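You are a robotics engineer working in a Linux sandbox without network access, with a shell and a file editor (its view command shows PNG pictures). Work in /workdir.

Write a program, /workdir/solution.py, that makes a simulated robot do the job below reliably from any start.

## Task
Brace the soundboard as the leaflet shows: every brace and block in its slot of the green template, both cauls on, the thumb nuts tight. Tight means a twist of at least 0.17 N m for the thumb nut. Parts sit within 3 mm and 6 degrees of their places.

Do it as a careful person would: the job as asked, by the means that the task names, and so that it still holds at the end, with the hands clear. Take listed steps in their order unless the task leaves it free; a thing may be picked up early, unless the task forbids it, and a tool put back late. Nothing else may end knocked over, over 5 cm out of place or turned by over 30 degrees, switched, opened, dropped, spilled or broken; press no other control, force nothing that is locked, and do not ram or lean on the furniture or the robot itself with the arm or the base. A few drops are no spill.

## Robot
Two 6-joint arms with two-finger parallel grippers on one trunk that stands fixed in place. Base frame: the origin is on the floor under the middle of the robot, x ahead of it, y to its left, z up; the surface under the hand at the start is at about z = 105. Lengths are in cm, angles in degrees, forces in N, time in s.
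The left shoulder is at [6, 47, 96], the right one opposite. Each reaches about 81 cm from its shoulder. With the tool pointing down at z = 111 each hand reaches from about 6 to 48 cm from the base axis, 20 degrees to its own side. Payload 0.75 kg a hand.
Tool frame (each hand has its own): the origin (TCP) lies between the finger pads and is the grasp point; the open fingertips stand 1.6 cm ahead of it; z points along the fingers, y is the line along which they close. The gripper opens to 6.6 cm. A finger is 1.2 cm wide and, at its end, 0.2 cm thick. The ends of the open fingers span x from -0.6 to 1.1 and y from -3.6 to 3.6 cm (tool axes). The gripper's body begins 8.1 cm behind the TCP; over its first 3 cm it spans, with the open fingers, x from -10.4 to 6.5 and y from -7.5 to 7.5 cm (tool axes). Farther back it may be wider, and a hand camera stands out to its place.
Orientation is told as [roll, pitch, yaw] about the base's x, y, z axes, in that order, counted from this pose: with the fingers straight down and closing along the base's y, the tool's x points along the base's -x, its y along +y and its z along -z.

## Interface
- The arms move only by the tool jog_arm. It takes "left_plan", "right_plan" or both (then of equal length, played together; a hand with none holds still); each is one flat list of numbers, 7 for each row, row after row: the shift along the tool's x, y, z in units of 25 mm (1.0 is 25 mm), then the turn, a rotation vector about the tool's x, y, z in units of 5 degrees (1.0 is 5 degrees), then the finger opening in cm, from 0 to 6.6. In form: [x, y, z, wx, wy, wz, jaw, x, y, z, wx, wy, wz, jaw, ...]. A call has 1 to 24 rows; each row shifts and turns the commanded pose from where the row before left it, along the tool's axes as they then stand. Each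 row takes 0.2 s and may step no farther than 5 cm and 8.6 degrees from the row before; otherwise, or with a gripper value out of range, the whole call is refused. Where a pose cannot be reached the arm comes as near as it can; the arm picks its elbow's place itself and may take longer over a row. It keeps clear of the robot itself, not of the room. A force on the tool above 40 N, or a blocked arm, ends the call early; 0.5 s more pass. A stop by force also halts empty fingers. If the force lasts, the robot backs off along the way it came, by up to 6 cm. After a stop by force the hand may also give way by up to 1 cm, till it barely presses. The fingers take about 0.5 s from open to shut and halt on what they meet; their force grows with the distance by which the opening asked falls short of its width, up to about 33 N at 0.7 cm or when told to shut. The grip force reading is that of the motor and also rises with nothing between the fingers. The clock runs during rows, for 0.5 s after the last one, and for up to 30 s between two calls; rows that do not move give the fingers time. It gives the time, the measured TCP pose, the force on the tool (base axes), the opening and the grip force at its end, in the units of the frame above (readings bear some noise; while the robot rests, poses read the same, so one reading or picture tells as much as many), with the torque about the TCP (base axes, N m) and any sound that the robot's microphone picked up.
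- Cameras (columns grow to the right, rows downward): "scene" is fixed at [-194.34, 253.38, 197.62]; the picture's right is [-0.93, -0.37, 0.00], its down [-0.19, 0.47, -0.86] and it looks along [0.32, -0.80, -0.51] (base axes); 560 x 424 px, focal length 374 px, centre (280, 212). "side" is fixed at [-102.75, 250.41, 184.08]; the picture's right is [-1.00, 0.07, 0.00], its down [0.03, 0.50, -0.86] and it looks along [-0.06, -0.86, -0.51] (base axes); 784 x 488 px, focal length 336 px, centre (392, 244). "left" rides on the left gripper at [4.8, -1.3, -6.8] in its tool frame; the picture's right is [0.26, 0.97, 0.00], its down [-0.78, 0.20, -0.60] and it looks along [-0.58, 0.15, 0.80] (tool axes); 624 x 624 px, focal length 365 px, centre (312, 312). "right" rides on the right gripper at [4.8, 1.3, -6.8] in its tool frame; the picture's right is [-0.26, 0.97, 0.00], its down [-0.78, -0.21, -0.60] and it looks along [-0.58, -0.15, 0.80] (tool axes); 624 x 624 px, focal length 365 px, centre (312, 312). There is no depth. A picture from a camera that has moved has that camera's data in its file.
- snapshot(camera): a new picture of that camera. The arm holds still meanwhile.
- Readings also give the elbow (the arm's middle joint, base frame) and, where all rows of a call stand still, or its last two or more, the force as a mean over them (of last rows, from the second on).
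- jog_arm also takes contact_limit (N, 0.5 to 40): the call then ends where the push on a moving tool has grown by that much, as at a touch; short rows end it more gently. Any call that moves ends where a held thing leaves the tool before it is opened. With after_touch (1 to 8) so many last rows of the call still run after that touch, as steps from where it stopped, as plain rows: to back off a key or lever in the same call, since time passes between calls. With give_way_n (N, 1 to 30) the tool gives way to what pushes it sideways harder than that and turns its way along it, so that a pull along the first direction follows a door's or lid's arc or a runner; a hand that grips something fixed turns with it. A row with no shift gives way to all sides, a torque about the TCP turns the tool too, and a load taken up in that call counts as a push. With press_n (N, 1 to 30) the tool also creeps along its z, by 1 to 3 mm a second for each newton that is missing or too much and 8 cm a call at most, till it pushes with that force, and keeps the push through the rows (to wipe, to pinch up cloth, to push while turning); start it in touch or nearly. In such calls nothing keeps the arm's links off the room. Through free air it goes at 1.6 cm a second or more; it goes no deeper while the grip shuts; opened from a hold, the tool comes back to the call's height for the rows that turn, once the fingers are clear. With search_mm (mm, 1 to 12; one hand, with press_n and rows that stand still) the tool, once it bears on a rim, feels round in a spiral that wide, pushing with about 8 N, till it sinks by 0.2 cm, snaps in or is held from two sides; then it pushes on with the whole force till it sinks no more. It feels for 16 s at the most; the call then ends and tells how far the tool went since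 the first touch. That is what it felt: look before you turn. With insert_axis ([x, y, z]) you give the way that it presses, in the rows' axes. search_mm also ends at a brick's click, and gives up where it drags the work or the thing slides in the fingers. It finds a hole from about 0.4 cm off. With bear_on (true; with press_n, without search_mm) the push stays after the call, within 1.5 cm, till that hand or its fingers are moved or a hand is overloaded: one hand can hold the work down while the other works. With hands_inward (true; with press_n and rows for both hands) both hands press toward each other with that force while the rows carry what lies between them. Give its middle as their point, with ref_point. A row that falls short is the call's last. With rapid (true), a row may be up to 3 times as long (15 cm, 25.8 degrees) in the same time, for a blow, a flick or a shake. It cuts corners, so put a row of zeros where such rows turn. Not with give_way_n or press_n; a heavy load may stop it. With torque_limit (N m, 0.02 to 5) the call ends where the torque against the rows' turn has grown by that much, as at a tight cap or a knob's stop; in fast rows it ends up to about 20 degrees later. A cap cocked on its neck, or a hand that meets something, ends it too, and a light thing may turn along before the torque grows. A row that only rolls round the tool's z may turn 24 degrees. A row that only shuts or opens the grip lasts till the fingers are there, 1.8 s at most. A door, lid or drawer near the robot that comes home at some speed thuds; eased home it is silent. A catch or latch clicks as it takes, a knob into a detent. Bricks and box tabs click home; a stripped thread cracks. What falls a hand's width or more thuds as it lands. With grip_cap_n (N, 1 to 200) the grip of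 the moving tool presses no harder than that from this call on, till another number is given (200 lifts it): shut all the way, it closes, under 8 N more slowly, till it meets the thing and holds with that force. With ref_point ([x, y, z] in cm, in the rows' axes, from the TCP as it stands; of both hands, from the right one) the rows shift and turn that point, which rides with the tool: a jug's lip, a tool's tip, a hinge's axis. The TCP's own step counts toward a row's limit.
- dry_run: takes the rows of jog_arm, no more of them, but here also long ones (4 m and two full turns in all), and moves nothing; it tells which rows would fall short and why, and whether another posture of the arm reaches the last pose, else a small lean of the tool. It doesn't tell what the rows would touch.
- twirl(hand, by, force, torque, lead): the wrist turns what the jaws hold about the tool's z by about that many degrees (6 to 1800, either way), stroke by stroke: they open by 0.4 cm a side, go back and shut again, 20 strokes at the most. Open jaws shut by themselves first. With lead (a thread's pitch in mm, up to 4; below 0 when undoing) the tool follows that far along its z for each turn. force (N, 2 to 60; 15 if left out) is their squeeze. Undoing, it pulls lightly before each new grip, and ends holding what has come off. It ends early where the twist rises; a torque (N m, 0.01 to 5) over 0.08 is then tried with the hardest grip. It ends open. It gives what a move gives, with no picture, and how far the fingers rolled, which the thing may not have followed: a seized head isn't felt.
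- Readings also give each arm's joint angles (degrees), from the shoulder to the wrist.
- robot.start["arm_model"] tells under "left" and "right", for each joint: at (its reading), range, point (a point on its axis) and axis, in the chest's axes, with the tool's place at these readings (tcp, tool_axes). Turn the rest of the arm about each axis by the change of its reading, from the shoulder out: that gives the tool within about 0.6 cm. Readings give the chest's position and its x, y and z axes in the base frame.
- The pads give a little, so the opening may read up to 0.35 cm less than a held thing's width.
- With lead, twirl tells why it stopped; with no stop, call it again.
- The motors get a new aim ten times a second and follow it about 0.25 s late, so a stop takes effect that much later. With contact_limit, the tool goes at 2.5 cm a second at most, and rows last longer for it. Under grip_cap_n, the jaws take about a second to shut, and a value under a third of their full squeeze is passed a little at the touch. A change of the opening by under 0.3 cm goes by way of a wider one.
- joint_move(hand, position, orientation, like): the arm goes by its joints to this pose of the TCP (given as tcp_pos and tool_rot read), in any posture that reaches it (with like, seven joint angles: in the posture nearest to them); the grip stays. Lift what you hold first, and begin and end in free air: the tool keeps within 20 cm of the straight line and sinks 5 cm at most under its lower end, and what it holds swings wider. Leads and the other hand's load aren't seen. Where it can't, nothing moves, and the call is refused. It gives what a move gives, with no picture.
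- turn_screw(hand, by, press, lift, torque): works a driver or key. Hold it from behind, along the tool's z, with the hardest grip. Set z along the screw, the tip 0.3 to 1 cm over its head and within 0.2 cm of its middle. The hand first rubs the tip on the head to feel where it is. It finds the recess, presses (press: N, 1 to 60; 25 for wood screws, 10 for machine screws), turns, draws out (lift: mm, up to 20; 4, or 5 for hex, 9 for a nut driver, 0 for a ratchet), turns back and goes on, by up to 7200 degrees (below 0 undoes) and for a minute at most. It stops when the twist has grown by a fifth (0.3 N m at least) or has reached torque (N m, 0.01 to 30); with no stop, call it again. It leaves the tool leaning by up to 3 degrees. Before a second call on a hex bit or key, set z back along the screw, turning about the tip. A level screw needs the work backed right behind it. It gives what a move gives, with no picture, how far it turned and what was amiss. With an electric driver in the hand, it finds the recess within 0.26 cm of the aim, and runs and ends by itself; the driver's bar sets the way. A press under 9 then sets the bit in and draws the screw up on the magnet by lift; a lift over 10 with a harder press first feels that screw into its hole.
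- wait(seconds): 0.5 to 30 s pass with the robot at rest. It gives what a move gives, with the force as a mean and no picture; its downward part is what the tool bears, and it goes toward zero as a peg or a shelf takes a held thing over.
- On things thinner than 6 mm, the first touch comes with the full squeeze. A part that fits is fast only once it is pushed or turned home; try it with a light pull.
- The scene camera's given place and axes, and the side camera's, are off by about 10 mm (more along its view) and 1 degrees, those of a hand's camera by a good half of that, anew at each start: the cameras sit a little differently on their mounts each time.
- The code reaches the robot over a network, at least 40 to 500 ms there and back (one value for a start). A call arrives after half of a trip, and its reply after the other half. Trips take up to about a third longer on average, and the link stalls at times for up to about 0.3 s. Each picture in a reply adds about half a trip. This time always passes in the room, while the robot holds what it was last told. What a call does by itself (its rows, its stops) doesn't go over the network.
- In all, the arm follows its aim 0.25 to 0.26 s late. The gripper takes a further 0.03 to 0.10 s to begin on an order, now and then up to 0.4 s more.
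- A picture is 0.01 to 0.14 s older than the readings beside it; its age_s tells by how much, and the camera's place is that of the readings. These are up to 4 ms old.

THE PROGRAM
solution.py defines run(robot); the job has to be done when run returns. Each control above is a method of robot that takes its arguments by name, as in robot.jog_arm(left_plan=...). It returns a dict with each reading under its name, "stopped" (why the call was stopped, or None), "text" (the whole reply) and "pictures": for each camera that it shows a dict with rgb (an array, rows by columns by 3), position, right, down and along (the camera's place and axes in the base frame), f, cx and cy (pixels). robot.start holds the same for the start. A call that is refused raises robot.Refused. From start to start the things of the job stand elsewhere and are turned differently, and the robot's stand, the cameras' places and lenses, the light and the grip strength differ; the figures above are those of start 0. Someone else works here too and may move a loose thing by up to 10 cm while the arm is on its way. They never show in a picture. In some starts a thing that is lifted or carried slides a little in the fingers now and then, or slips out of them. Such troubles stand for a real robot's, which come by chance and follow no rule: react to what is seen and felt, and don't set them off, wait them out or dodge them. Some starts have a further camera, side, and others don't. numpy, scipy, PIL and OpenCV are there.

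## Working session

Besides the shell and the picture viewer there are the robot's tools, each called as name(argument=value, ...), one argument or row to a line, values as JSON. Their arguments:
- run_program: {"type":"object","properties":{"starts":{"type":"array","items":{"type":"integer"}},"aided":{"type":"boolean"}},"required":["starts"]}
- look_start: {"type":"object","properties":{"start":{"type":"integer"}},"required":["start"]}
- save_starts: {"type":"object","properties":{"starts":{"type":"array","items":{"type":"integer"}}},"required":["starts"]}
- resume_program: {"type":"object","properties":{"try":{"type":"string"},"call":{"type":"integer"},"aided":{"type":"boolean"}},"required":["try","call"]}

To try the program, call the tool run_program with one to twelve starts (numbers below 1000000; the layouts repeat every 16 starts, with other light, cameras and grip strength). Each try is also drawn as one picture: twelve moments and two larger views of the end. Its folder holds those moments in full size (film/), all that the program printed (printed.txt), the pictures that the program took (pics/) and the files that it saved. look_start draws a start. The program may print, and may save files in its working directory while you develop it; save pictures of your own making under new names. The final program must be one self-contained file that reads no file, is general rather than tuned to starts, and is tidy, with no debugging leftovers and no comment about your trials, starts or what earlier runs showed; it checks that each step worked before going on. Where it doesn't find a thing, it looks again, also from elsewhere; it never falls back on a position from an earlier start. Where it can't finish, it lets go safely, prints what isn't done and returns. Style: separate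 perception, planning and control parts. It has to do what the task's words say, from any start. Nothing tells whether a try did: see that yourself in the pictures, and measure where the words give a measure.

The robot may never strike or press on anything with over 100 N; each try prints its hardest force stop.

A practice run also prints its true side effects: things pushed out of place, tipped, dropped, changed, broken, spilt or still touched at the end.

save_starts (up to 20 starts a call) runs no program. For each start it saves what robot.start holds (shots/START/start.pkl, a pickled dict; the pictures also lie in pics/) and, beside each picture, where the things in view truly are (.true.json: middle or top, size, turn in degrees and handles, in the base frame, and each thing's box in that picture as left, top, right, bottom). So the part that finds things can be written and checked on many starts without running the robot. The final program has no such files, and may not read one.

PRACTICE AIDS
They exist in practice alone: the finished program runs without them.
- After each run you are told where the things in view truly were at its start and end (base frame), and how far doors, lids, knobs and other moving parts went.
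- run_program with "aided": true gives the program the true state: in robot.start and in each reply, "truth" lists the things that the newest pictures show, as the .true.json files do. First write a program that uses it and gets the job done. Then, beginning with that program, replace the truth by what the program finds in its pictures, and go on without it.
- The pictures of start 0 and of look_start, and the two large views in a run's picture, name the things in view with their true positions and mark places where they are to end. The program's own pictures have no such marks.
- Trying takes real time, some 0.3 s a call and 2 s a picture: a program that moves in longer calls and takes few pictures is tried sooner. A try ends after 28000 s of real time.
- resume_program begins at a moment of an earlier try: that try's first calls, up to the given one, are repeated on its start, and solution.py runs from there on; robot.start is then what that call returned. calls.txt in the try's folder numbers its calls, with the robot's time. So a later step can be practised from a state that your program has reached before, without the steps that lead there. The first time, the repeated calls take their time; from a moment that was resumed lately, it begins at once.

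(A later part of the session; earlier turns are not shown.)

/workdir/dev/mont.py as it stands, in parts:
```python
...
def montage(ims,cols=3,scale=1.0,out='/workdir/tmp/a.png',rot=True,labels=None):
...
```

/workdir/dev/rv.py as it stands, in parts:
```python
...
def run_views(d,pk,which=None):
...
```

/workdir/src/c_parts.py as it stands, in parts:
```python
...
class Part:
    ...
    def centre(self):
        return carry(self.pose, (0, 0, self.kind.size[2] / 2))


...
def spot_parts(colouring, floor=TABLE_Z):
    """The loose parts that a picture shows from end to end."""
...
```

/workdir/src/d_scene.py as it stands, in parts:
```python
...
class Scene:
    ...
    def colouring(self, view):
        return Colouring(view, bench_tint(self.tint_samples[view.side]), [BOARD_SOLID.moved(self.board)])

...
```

View /workdir/start0/pics/000_side.png

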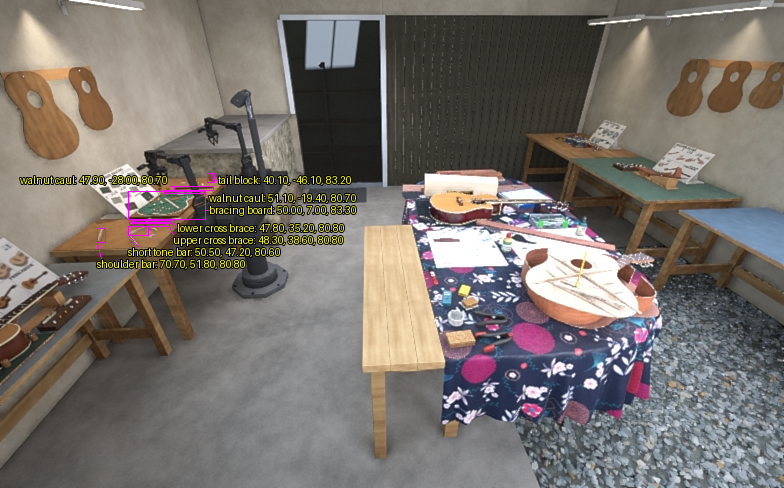

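View /workdir/start0/pics/000_left.png

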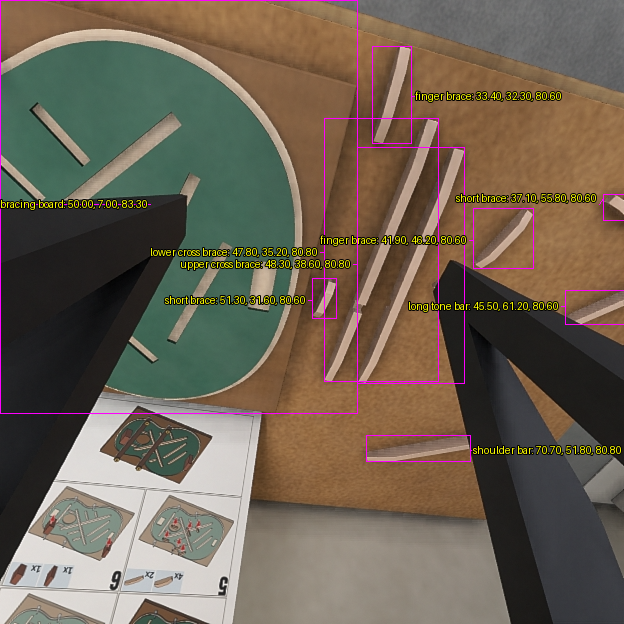

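```bash
cd /workdir && for s in 9 7; do echo == $s; grep -E "^ carry|lower|seat|SETB|DUMP p" runs/023_start$s/notes.txt | sed -E 's/\[[^]]*\]//; s/ +/ /g' | cut -c1-150 | head -90; done
```

```text
== 9
 carry lower cross brace 48.46 34.13 80.80 l(u0 l5) t 119.6
 lower 0.85 0.21 0.17 0.33 0.03 -0.49 -0.07 T 82.7/0
 lower 0.40 0.30 -0.15 0.35 -0.07 -1.13 -0.11 T 82.7/0
 lower 0.40 0.40 -0.00 0.13 0.02 -0.92 -0.20 T 82.3/1
 seat ('-0.10 -0.08 0.70 -0.17 -0.34 -0.16', '0.03 0.04 0.18 1.47 0.73 0.08', '0.93') TRUE foot 82.3 tilt 1
DUMP p0 call 90 clock 151.8
 carry upper cross brace 55.78 58.12 80.80 l(u0 l0) t 156.3
 lower 2.10 -0.15 -0.27 0.95 -0.05 0.22 0.16 T 83.3/0
 lower 1.65 -0.15 -0.40 0.70 -0.38 -0.09 -0.28 T 83.0/0
 lower 0.85 -0.15 -0.10 0.28 0.13 0.32 0.11 T 82.6/0
 lower 0.40 -0.04 0.02 0.09 0.22 -0.19 0.11 T 82.3/1
 seat ('0.10 -0.04 0.43 -0.51 0.38 0.29', '0.03 0.06 0.17 1.32 0.77 0.19', '0.98') TRUE foot 82.3 tilt 1
DUMP p1 call 116 clock 198.7
 carry long tone bar 39.86 46.18 80.65 l(u0 l5) t 203.8
 lower 0.85 -0.07 0.30 0.34 -0.00 0.47 -0.15 T 82.7/0
 lower 0.40 -0.10 -0.08 -0.05 0.10 0.56 0.12 T 82.3/0
 seat ('-0.06 -0.02 -0.00 0.67 -0.45 0.22', '0.03 0.03 0.11 1.29 0.74 0.10', '0.96') TRUE foot 82.3 tilt 0
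DUMP p2 call 135 clock 227.4
 carry short tone bar 40.78 57.13 80.65 l(u0 l0) t 232.3
 lower 0.85 0.10 0.02 0.33 -0.14 -0.31 -0.01 T 82.7/0
 lower 0.40 0.11 -0.01 -0.10 -0.04 -0.32 0.09 T 82.3/0
 seat ('0.03 -0.07 0.06 -1.43 0.81 0.22', '0.05 0.03 0.12 1.36 0.83 0.14', '0.99') TRUE foot 82.3 tilt 0
DUMP p3 call 156 clock 259.4
 carry shoulder bar 46.70 42.01 80.80 l(u4 l30) t 262.4
 lower 0.85 -0.20 -0.01 0.27 -0.07 0.58 0.09 T 82.7/0
 lower 0.40 0.01 -0.02 -0.09 0.10 0.18 0.01 T 82.3/0
 seat ('0.08 -0.08 -0.10 -1.31 0.10 0.01', '0.07 0.04 0.09 1.13 0.38 0.10', '0.99') TRUE foot 82.3 tilt 0
DUMP p4 call 177 clock 291.6
 carry finger brace 33.88 51.03 80.65 l(u0 l15) t 296.8
 lower 0.85 0.05 0.40 0.32 0.28 -0.29 -0.06 T 82.7/0
 lower 0.40 0.13 0.22 0.33 -0.01 -1.08 0.03 T 82.7/0
 lower 0.40 0.18 -0.01 -0.09 -0.00 -0.89 -0.26 T 82.3/0
 seat ('-0.00 -0.08 0.04 -0.79 0.84 0.10', '0.09 0.04 0.15 1.59 1.11 0.27', '0.93') TRUE foot 82.3 tilt 0
DUMP p5 call 199 clock 329.3
 carry finger brace 63.92 38.53 80.65 l(u0 l10) t 332.8
 lower 0.85 0.00 -0.21 0.27 -0.67 -0.15 0.11 T 82.7/0
 lower 0.40 0.01 -0.12 -0.08 -0.29 -0.06 0.26 T 82.3/0
 seat ('-0.04 -0.02 -0.05 1.17 -0.58 -0.05', '0.09 0.04 0.16 1.60 1.13 0.29', '0.95') TRUE foot 82.3 tilt 0
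DUMP p6 call 221 clock 360.9
 carry short brace 64.30 47.88 80.65 l(u0 l15) t 366.4
 lower 0.85 -0.32 -0.06 0.36 -0.33 0.65 -0.15 T 82.7/0
 lower 0.40 -0.09 -0.07 0.03 -0.14 0.35 -0.10 T 82.4/0
 seat ('-0.01 0.02 -0.02 1.47 0.12 -0.15', '0.10 0.04 0.16 1.63 1.25 0.43', '0.94') TRUE foot 82.3 tilt 0
DUMP p7 call 241 clock 391.5
 carry short brace 39.66 -41.69 80.65 r(u0 l20) t 397.8
 lower 0.85 -0.30 0.18 0.34 -0.17 0.60 -0.01 T 82.7/1
 lower 0.40 -0.05 -0.04 -0.07 -0.15 0.42 -0.21 T 82.3/0
 seat ('-0.15 -0.05 -0.15 -1.81 1.13 -0.04', '0.09 0.04 0.15 1.59 1.27 0.39', '1.00') TRUE foot 82.3 tilt 0
DUMP p8 call 262 clock 424.6
 carry short brace 58.64 -48.07 80.65 r(u0 l20) t 433.0
 lower 0.85 -0.04 0.21 0.27 0.13 0.38 0.31 T 82.7/0
 lower 0.40 0.08 0.03 0.03 0.12 0.38 0.09 T 82.4/0
 seat ('-0.04 0.01 -0.27 0.52 1.47 -0.24', '0.04 0.04 0.12 1.62 1.77 0.39', '0.98') TRUE foot 82.3 tilt 0
DUMP p9 call 288 clock 469.4
 carry short brace 70.08 45.30 80.65 l(u0 l35)>l(u0 l15) t 477.3
 lower 1.00 0.15 0.06 -0.05 0.42 0.05 -0.13 T 80.0/4
 carry short brace 58.50 48.94 80.65 l(u0 l15) t 497.0
 lower 0.85 -0.00 0.25 0.13 0.26 -0.28 0.14 T 82.7/0
 lower 0.40 0.19 0.06 0.11 0.16 -0.78 -0.32 T 82.3/5
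 seat ('-0.08 -0.04 0.65 0.95 -1.41 0.40', '0.10 0.04 0.16 1.68 1.30 0.42', '0.92') TRUE foot 82.3 tilt 6
DUMP p10 call 327 clock 524.3
 carry neck block 39.91 -35.36 83.00 r(u0 l5) t 530.6
 lower 0.85 -0.10 -0.02 0.26 0.02 0.41 -0.57 T 82.7/1
 lower 0.40 -0.15 -0.19 0.36 -0.58 0.71 0.10 T 82.7/0
 lower 0.40 -0.11 -0.09 -0.04 -0.37 0.61 0.07 T 82.3/0
 seat ('-0.13 -0.14 -0.15 0.18 0.45 -0.04', '0.04 0.03 0.03 0.24 0.29 0.27', '0.91') TRUE foot 82.3 tilt 0
DUMP p11 call 349 clock 563.1
 carry tail block 56.54 -34.13 83.25 r(u0 l5)>l(u0 l10) t 567.5
 lower 1.00 0.26 -0.01 0.03 -0.18 -0.36 0.16 T 82.7/0
 carry tail block 33.63 -3.29 85.95 l(u0 l10) t 594.5
 lower 0.85 -0.15 0.11 0.32 0.56 0.49 0.34 T 82.7/1
 lower 0.40 -0.36 0.03 0.12 0.55 0.86 0.02 T 82.3/5
 seat ('-0.06 0.08 -0.11 0.32 0.20 0.19', '0.07 0.03 0.05 0.24 0.44 0.33', '0.76') TRUE foot 82.3 tilt 0
DUMP p12 call 386 clock 621.4
 carry caul 48.07 -20.22 80.70 r(u3 l25) t 626.6
 lower 2.63 -0.19 -0.16 2.06 -0.26 0.10 0.23 T 85.6/2
 lower 1.76 -0.09 -0.34 1.05 -0.77 0.92 0.75 T 83.8/5
 lower 0.75 -0.23 -0.08 -0.03 -0.41 0.34 -0.13 T 83.9/0
 seat ('-0.25 -0.06 -0.12 1.16 0.35 0.19', '0.08 0.05 0.10 1.60 0.30 0.07', '0.84') TRUE foot 83.9 tilt 0
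DUMP p13 call 408 clock 658.7
SETBACK no caul is in reach
== 7
 carry lower cross brace 55.85 28.23 80.80 l(u0 l15) t 127.8
 lower 0.85 0.07 0.05 0.25 -0.10 -0.22 -0.05 T 82.7/0
 lower 0.40 0.04 -0.04 0.33 -0.09 -0.46 0.24 T 82.7/0
 lower 0.40 0.04 0.03 -0.09 -0.08 -0.18 -0.06 T 82.3/0
 seat ('0.06 -0.08 -0.12 -1.51 0.04 0.02', '0.08 0.05 0.17 1.40 0.56 0.11', '0.96') TRUE foot 82.3 tilt 0
DUMP p0 call 87 clock 164.1
 carry upper cross brace 72.89 49.20 80.80 l(u-2 l25)>r(u0 l25) t 169.9
 lower 1.00 0.11 0.02 -0.14 -0.08 -0.33 -0.12 T 82.7/0
 carry upper cross brace 39.95 -4.76 83.50 r(u0 l25) t 202.2
 lower 2.10 -0.25 -0.01 1.51 -0.29 0.77 -0.26 T 83.8/1
 lower 1.65 -0.35 -0.11 1.32 -0.27 1.06 0.09 T 82.7/4
 lower 1.65 0.06 0.02 0.69 0.13 0.06 -0.03 T 82.3/3
 lower 0.85 0.03 0.03 -0.04 -0.16 -0.14 0.22 T 82.3/0
 seat ('0.03 -0.06 -0.13 -0.97 0.07 0.12', '0.07 0.04 0.16 1.36 0.56 0.08', '0.99') TRUE foot 82.3 tilt 0
DUMP p1 call 126 clock 244.9
 carry long tone bar 46.45 45.52 80.65 l(u0 l5) t 252.2
 lower 0.85 -0.20 -0.10 0.26 -0.17 0.12 0.39 T 82.7/0
 lower 0.40 0.20 -0.01 -0.08 -0.06 -0.68 0.05 T 82.3/0
 seat ('0.06 -0.08 -0.13 -1.57 -0.57 -0.08', '0.03 0.04 0.11 1.29 0.79 0.14', '0.96') TRUE foot 82.3 tilt 0
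DUMP p2 call 146 clock 280.2
 carry short tone bar 44.70 33.53 80.65 l(u0 l10) t 283.6
 lower 0.85 -0.26 -0.03 0.27 0.01 0.55 0.12 T 82.7/0
 lower 0.40 -0.15 -0.04 -0.05 0.20 0.29 0.01 T 82.3/0
 seat ('-0.11 0.02 -0.14 1.21 0.47 -0.14', '0.04 0.04 0.12 1.34 0.89 0.16', '1.00') TRUE foot 82.3 tilt 0
DUMP p3 call 165 clock 310.6
 carry shoulder bar 48.89 36.96 80.80 l(u0 l10)>r(u0 l10) t 314.7
 lower 1.00 0.15 -0.13 -0.12 0.07 0.22 -0.07 T 82.7/0
 carry shoulder bar 38.65 -1.60 83.50 r(u0 l10) t 344.2
 lower 0.85 0.15 0.09 0.26 0.43 -0.34 0.14 T 82.7/0
 lower 0.40 0.14 -0.04 -0.04 0.34 -0.12 -0.12 T 82.3/0
 seat ('0.07 0.04 -0.17 1.17 -0.14 0.13', '0.05 0.04 0.11 1.19 0.52 0.09', '0.97') TRUE foot 82.3 tilt 0
DUMP p4 call 200 clock 373.8
 carry finger brace 57.75 56.52 80.65 l(u0 l30) t 381.3
 lower 0.85 -0.15 0.06 0.24 0.24 0.52 -0.16 T 82.7/0
 lower 0.40 -0.19 -0.03 0.13 -0.03 0.84 -0.26 T 82.5/0
 seat ('-0.17 0.02 -0.22 1.32 0.52 -0.15', '0.11 0.04 0.14 1.49 0.88 0.28', '1.00') TRUE foot 82.3 tilt 0
DUMP p5 call 222 clock 412.1
 carry finger brace 75.94 40.75 80.65 l(u0 l35)>r(u0 l15) t 416.9
 lower 1.00 0.05 -0.04 -0.21 -0.14 0.16 0.29 T 82.8/0
 carry finger brace 39.92 -3.08 83.35 r(u0 l15) t 447.0
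 lower 0.85 0.13 0.10 0.23 0.18 -0.44 0.06 T 82.7/0
 lower 0.40 0.16 -0.11 -0.07 -0.01 -0.51 -0.15 T 82.3/0
 seat ('0.08 0.00 -0.11 0.68 0.08 -0.20', '0.09 0.04 0.15 1.59 1.14 0.27', '0.98') TRUE foot 82.3 tilt 0
DUMP p6 call 259 clock 474.8
 carry short brace 65.74 32.38 80.65 l(u0 l30) t 484.1
 lower 0.85 0.14 0.37 0.22 0.21 -0.61 0.28 T 82.7/2
 lower 0.40 0.30 0.05 0.23 0.02 -0.99 -0.07 T 82.6/1
 lower 0.40 0.34 0.11 0.06 0.12 -1.10 -0.10 T 82.4/1
 seat ('0.06 -0.02 -0.17 -1.25 -0.71 0.07', '0.12 0.05 0.15 1.53 1.00 0.42', '0.96') TRUE foot 82.3 tilt 0
DUMP p7 call 281 clock 519.0
 carry short brace 42.76 55.69 80.65 l(u0 l0) t 524.1
 lower 0.85 -0.08 0.02 0.19 0.00 0.32 -0.24 T 82.7/0
 lower 0.40 -0.07 0.02 -0.06 0.37 0.05 0.17 T 82.3/1
 seat ('0.06 -0.06 -0.16 -1.77 -0.48 0.00', '0.11 0.05 0.16 1.62 1.21 0.50', '0.92') TRUE foot 82.3 tilt 0
DUMP p8 call 302 clock 556.3
 carry short brace 65.45 -42.24 80.65 r(u0 l20) t 565.7
 lower 0.85 0.16 -0.24 0.39 -0.13 -0.52 0.02 T 82.7/0
 lower 0.40 0.29 -0.44 0.32 -0.98 -0.99 -0.13 T 82.7/1
 lower 0.40 0.24 -0.36 0.36 -0.69 -0.59 0.04 T 82.7/2
 lower 0.40 0.08 -0.17 0.30 -0.51 -0.50 -0.15 T 82.7/1
 lower 0.40 0.17 -0.40 0.29 -0.88 -0.80 -0.29 T 82.7/1
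SETBACK the short brace didn't go into its place
```

```bash
cd /workdir && cat runs/026_start0/notes.txt | cut -c1-220; nproc; free -g | head -2
```

```text
  votes -1.00
 carry upper cross brace 47.70 38.32 80.80 l(u0 l0) t 150.1
  track ('-0.22 0.14 0.00', '0.05 0.00 0.05', '0.98')
  pick miss 0.06 -0.08 0.01 gap 0.76 after 0.06 -0.01 0.09
  hold [0.01 -0.01 -0.17 -0.09 -0.23 -0.02 | 1.00] [0.03 -0.00 -0.19 -0.11 -0.27 -0.00 | 0.97]
hover 0.30 -0.13 1.74 -0.15 -0.07 -0.10 [45.6, 6.6, 85.0] y-135 t0 [84.1, 85.8] 0.23 -0.16 1.72 -0.19 -0.02 -0.16 a0.99
   lower 1.65 0.21 -0.06 1.62 0.53 0.17 0.01 [ 4.3 -4.9 -1. ] T 83.9/1
[45.7, 6.6, 84.9] y-135 t1 [83.9, 85.8]
   lower 1.20 0.15 -0.00 1.00 0.15 0.26 0.03 [-4.2  5.   0.5] T 83.3/1
[45.8, 6.6, 84.3] y-135 t1 [83.3, 85.2] 0.10 -0.01 1.02 0.14 0.28 -0.02 a1.00
   lower 0.95 0.07 -0.04 0.95 0.44 0.16 -0.06 [-3.7  3.4 -3.2] T 83.3/1
[45.8, 6.7, 84.2] y-135 t1 [83.3, 85.1] -0.02 -0.06 0.95 0.40 0.14 -0.07 a0.97
w1 0.18 0.10 0.63 0.25 0.03 -0.36 [-4.7  4.8  3.9] [45.9, 6.5, 83.9] y-135 t0 [83.0, 84.7] 
w2 -0.10 0.07 0.59 0.28 -0.09 -0.36 [-2.9  3.3 -3. ] [46.0, 6.7, 83.8] y-135 t2 [82.6, 85.0] -0.09 0.04 0.64 0.27 -2.11 -0.28 a0.98
w3 -0.15 0.03 0.21 0.05 0.23 -0.05 [-1.5  1.8 -3.1] [46.0, 6.8, 83.5] y-135 t1 [82.5, 84.5] -0.18 0.04 0.23 0.01 0.43 -0.06 a1.00
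w4 -0.17 0.07 -0.19 0.15 0.33 -0.33 [ 0.6 -1.5 -2.1] [46.1, 6.8, 83.1] y-135 t0 [82.3, 83.9] -0.24 0.04 -0.15 0.06 -0.50 -0.29 a1.00
w5 -0.16 0.06 -0.26 0.16 0.13 -0.23 [ 5.5 -6.4  2.2] [46.1, 6.8, 83.1] y-135 t1 [82.3, 83.9] -0.22 0.05 -0.14 0.16 -0.48 -0.27 a1.00
DUMP held call 118 clock 200.9
released [46.1, 6.8, 83.1] y-135 t0 [82.3, 83.9] [42.2, 7.5, 83.1] y-45 t0 [82.3, 83.9] ([44.5, 6.6, 83.3], -90.0, 80.0)
SETBACK done
2
               total        used        free      shared  buff/cache   available
Mem:               3           0           3           0           0           3
```

```bash
cd /workdir/dev && (timeout 560 python t_plan.py 5.4 0 1 2 3 4 5 6 7 > ../tmp/pl_a.txt 2>&1 & timeout 560 python t_plan.py 5.4 8 9 10 11 12 13 14 15 > ../tmp/pl_b.txt 2>&1; wait; cat ../tmp/pl_a.txt ../tmp/pl_b.txt)
```

```text
0 4:lu-2/l20/r12>r 12:r>l 16:ru0/l50 18:r [280, 90, 280, 90] 5s
1 0:lu6/l35 1:l>ru4/l45 4:l>r 5:l 6:l>r 7:l 9:FAIL(50,-47,-62) 12:r>l 13:FAIL(66,-19,0) 16:FAIL(76,-42,153) 18:FAIL(79,-32,-173) [200, -5, 280, -5] 15s
2 1:l>r 4:l>r 6:lu0/l20/r-22>r 10:l>r 12:r>l 18:none [280, 90, 280] 8s
3 1:l>r 4:l>r 5:l 6:l>r 9:l>r 10:ru0/l20/r30>r 12:ru0/l40 [280, 100, 280, 160] 8s
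4 4:l>r 6:lu0/l50>l 10:lu0/l10/r-30>l 12:FAIL(78,-20,101) 16:ru0/l50 [280, 90, 280, 90] 8s
5 4:l 12:r>l 16:ru-0/l50 18:none [280, 90, 280] 5s
6 0:l>l 1:l>r 3:lu2/l30/r-30>l 4:l>r 9:r 12:ru0/l30/r22>l 13:ru-4/l35 16:r>l [280, 60, 280, 25] 13s
7 1:l>r 4:l>r 6:l>r 11:ru0/l40 12:r>l 16:ru-0/l50 [280, 30, 280, 70] 9s
8 9:ru0/l50 10:lu0/l20/r30>l 12:r>l [280, 90, 280, 90] 9s
9 10:l>l 12:r>l 16:ru0/l50 [280, 90, 280, 90] 5s
10 1:l>r 3:lu0/l0/r22>l 4:l>r 9:lu0/l10/r12>r 10:ru0/l30/r-22>r 12:r>l 18:none [280, 70, 280] 8s
11 1:l>r 4:l>r 6:l 10:l>r 12:r>l [280, 90, 280, 130] 8s
12 1:l>r 4:l>r 6:l 10:l>r 12:r>l 17:r 18:none [280, 90, 280] 7s
13 4:l>r 12:r>l 16:ru0/l50 [280, 90, 280, 90] 5s
14 1:l>r 3:lu2/l20/r12>l 4:l>r 12:r>l [280, 70, 280, 120] 6s
15 1:l>r 4:l>r 6:l>r 10:lu0/l20/r22>r 12:r>l [280, 90, 280, 130] 8s
```

```bash
cd /workdir && cat dev/mont.py dev/logs.py; head -12 runs/023_start9/notes.txt | cut -c1-200; ls runs/023_start9/pics | head -30 | tr '\n' ' '; ls runs | tr '\n' ' '; head -8 runs/023_start12/notes.txt | cut -c1-200; grep -n "isn't" -B6 runs/025_start0/notes.txt | cut -c1-200
```

```text
import cv2, numpy as np
def montage(ims,cols=3,scale=1.0,out='/workdir/tmp/a.png',rot=True,labels=None):
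    o=[]
    for i,im in enumerate(ims):
        if isinstance(im,str): im=cv2.imread(im)
        if rot: im=cv2.rotate(im,cv2.ROTATE_180)
        if scale!=1: im=cv2.resize(im,None,fx=scale,fy=scale,interpolation=cv2.INTER_AREA if scale<1 else cv2.INTER_CUBIC)
        im=np.ascontiguousarray(im)
        cv2.putText(im,str(labels[i] if labels is not None else i),(3,14),0,0.5,(0,255,255),1,cv2.LINE_AA)
        o.append(im)
    while len(o)%cols: o.append(o[0]*0)
    cv2.imwrite(out,np.vstack([np.hstack(o[i:i+cols]) for i in range(0,len(o),cols)]))
import pickle, numpy as np, cv2, glob, os
def load(d):
    out=[]
    with open(d+'/log.pkl','rb') as f:
        while True:
            try: out.append(pickle.load(f))
            except EOFError: break
    return out
def shots(d):
    """list of (side, picture dict with rgb, last reading, index)"""
    log=load(d); out=[]; last=None
    files=sorted(glob.glob(d+'/pics/*.png'),key=lambda f:int(os.path.basename(f).split('_')[0]))
    files=[f for f in files if not os.path.basename(f).startswith('000')]
    i=0
    for n,k,a in log:
        if 'clock' in a: last=a
        if n=='snapshot':
            c=k['camera']; p=dict(a['pictures'][c]); p['file']=files[i]; i+=1
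            out.append((c,p,last,a.get('truth')))
    return out
def rgb(p): return cv2.imread(p['file'])[:,:,::-1].copy()
def things(d):
    o={}
    for n,k,a in load(d):
        t=a.get('truth')
        if t is None: continue
        for x in (t['things'] if isinstance(t,dict) else t): o[(x['name'],tuple(x['centre']))]=x
    return list(o.values())
closer ['caul'] 45.46 -26.38 80.00 15.0
closer ['caul'] 81.92 32.13 80.00 5.0
closer ['caul'] 59.50 -34.60 80.00 5.0
closer ['caul'] 31.20 7.90 80.00 5.0
missing ['caul'] 18 (array([-21.03, -62.75]), array([37.18, 61.29]))
DUMP survey call 53 clock 90.7
   drag -5.40 -0.01 0.00 1.48 [ 0.2 -1.8  7.4] ([50.0, 7.0, 83.3], -90.0, 80.0)
   drag -5.11 -0.31 -0.00 1.48 [ 13.5 -13.6  -6.4] ([49.8, 7.1, 83.3], -91.0, 80.0)
   drag -4.65 -0.73 -0.00 1.5 [ 16.7 -11.8  -8.4] ([49.4, 7.4, 83.3], -91.0, 80.0)
   drag -4.46 -0.78 -0.00 1.5 [18.7 -7.9 -7.2] ([49.2, 7.4, 83.3], -91.0, 80.0)
   drag -3.78 -0.67 -0.00 1.5 [16.9 -2.8 -3.5] ([48.5, 7.3, 83.3], -91.0, 80.0)
   drag -2.66 -0.29 -0.00 1.5 [16.1 -1.6 -9.1] ([47.4, 7.0, 83.3], -91.0, 80.0)
000_left.json 000_left.png 000_right.json 000_right.png 000_scene.json 000_scene.png 000_side.json 000_side.png 008_left.json 008_left.png 011_left.json 011_left.png 013_left.json 013_left.png 016_left.json 016_left.png 021_right.json 021_right.png 023_right.json 023_right.png 026_right.json 026_right.png 028_right.json 028_right.png 032_right.json 032_right.png 034_right.json 034_right.png 037_right.json 037_right.png 002_start0 003_start1 004_start0 004_start1 004_start2 004_start3 004_start4 004_start5 004_start6 004_start7 005_start11 005_start12 006_start9 007_start10 007_start11 007_start12 007_start13 007_start14 007_start15 007_start8 007_start9 008_start0 009_start0 009_start11 010_start0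 011_start0 012_start0 013_start0 014_start1 014_start6 014_start7 015_start0 016_start0 017_start0 018_start0 019_start0 020_start0 021_start0 021_start12 021_start2 021_start7 022_start0 023_start0 023_start2 023_start7 023_start9 024_start0 024_start2 024_start7 024_start9 025_start0 025_start2 025_start7 025_start9 026_start0 77-  try (1, -1) spare 11.7 0.00 0.00 0.00
78-   start -0.11 0.03 0.14 0.15 0.36 -0.10
79-   end -0.04 -0.50 0.20 -0.31 -0.00 0.34 [ 3.2 -0.5 14. ] T 82.7/1
80-  seat ('0.05 0.04 -0.54 -1.69 1.87 0.12', '0.03 0.04 0.13 1.56 0.99 0.14', '0.93') TRUE foot 82.7 tilt 0
81-DUMP p2 call 179 clock 283.2
82-PLACE 7
83:SETBACK the short brace isn't where it washead: cannot open 'runs/023_start12/notes.txt' for reading: No such file or directory
```

```bash
cd /workdir/dev && cat > t_miss.py <<'E'
from rv import *
d=sys.argv[1]; sc,V=run_views('../runs/'+d,'survey'); idx=[int(x) for x in sys.argv[2:]]
ims=[]
for i in idx:
    v=V[i]; c=sc.colouring(v); im=v.rgb[:,:,::-1].copy(); m=im.copy()//2
    m[c.bare]=(60,60,0); m[c.rest]=(0,255,255); m[c.red]=(0,0,255); m[c.hidden]//=3
    P=spot_parts(c); print(i,v.file[-14:],[(p.kind.name,p.centre[:2].round()) for p in P])
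    ims+=[im,m]
montage(ims,4,0.6)
E
python t_miss.py 023_start9 8 9 11 16
```

```text
8 /032_right.png [('tail block', array([ 57., -34.])), ('caul', array([ 48., -20.])), ('thumb nut', array([ 48., -34.]))]
9 /034_right.png [('neck block', array([ 40., -35.])), ('tail block', array([ 57., -34.])), ('caul', array([ 48., -20.])), ('thumb nut', array([ 34., -41.])), ('short brace', array([ 40., -42.])), ('thumb nut', array([ 48., -34.])), ('short brace', array([ 59., -48.])), ('thumb nut', array([ 65., -36.])), ('thumb nut', array([ 72., -43.]))]
11 /039_right.png [('tail block', array([ 57., -34.])), ('thumb nut', array([ 48., -34.])), ('short brace', array([ 59., -48.])), ('thumb nut', array([ 65., -36.])), ('thumb nut', array([ 71., -43.]))]
16 /054_right.png [('neck block', array([ 40., -35.])), ('tail block', array([ 57., -34.])), ('thumb nut', array([ 34., -41.])), ('short brace', array([ 40., -42.])), ('caul', array([ 48., -20.])), ('thumb nut', array([ 48., -34.])), ('thumb nut', array([ 65., -36.]))]
```

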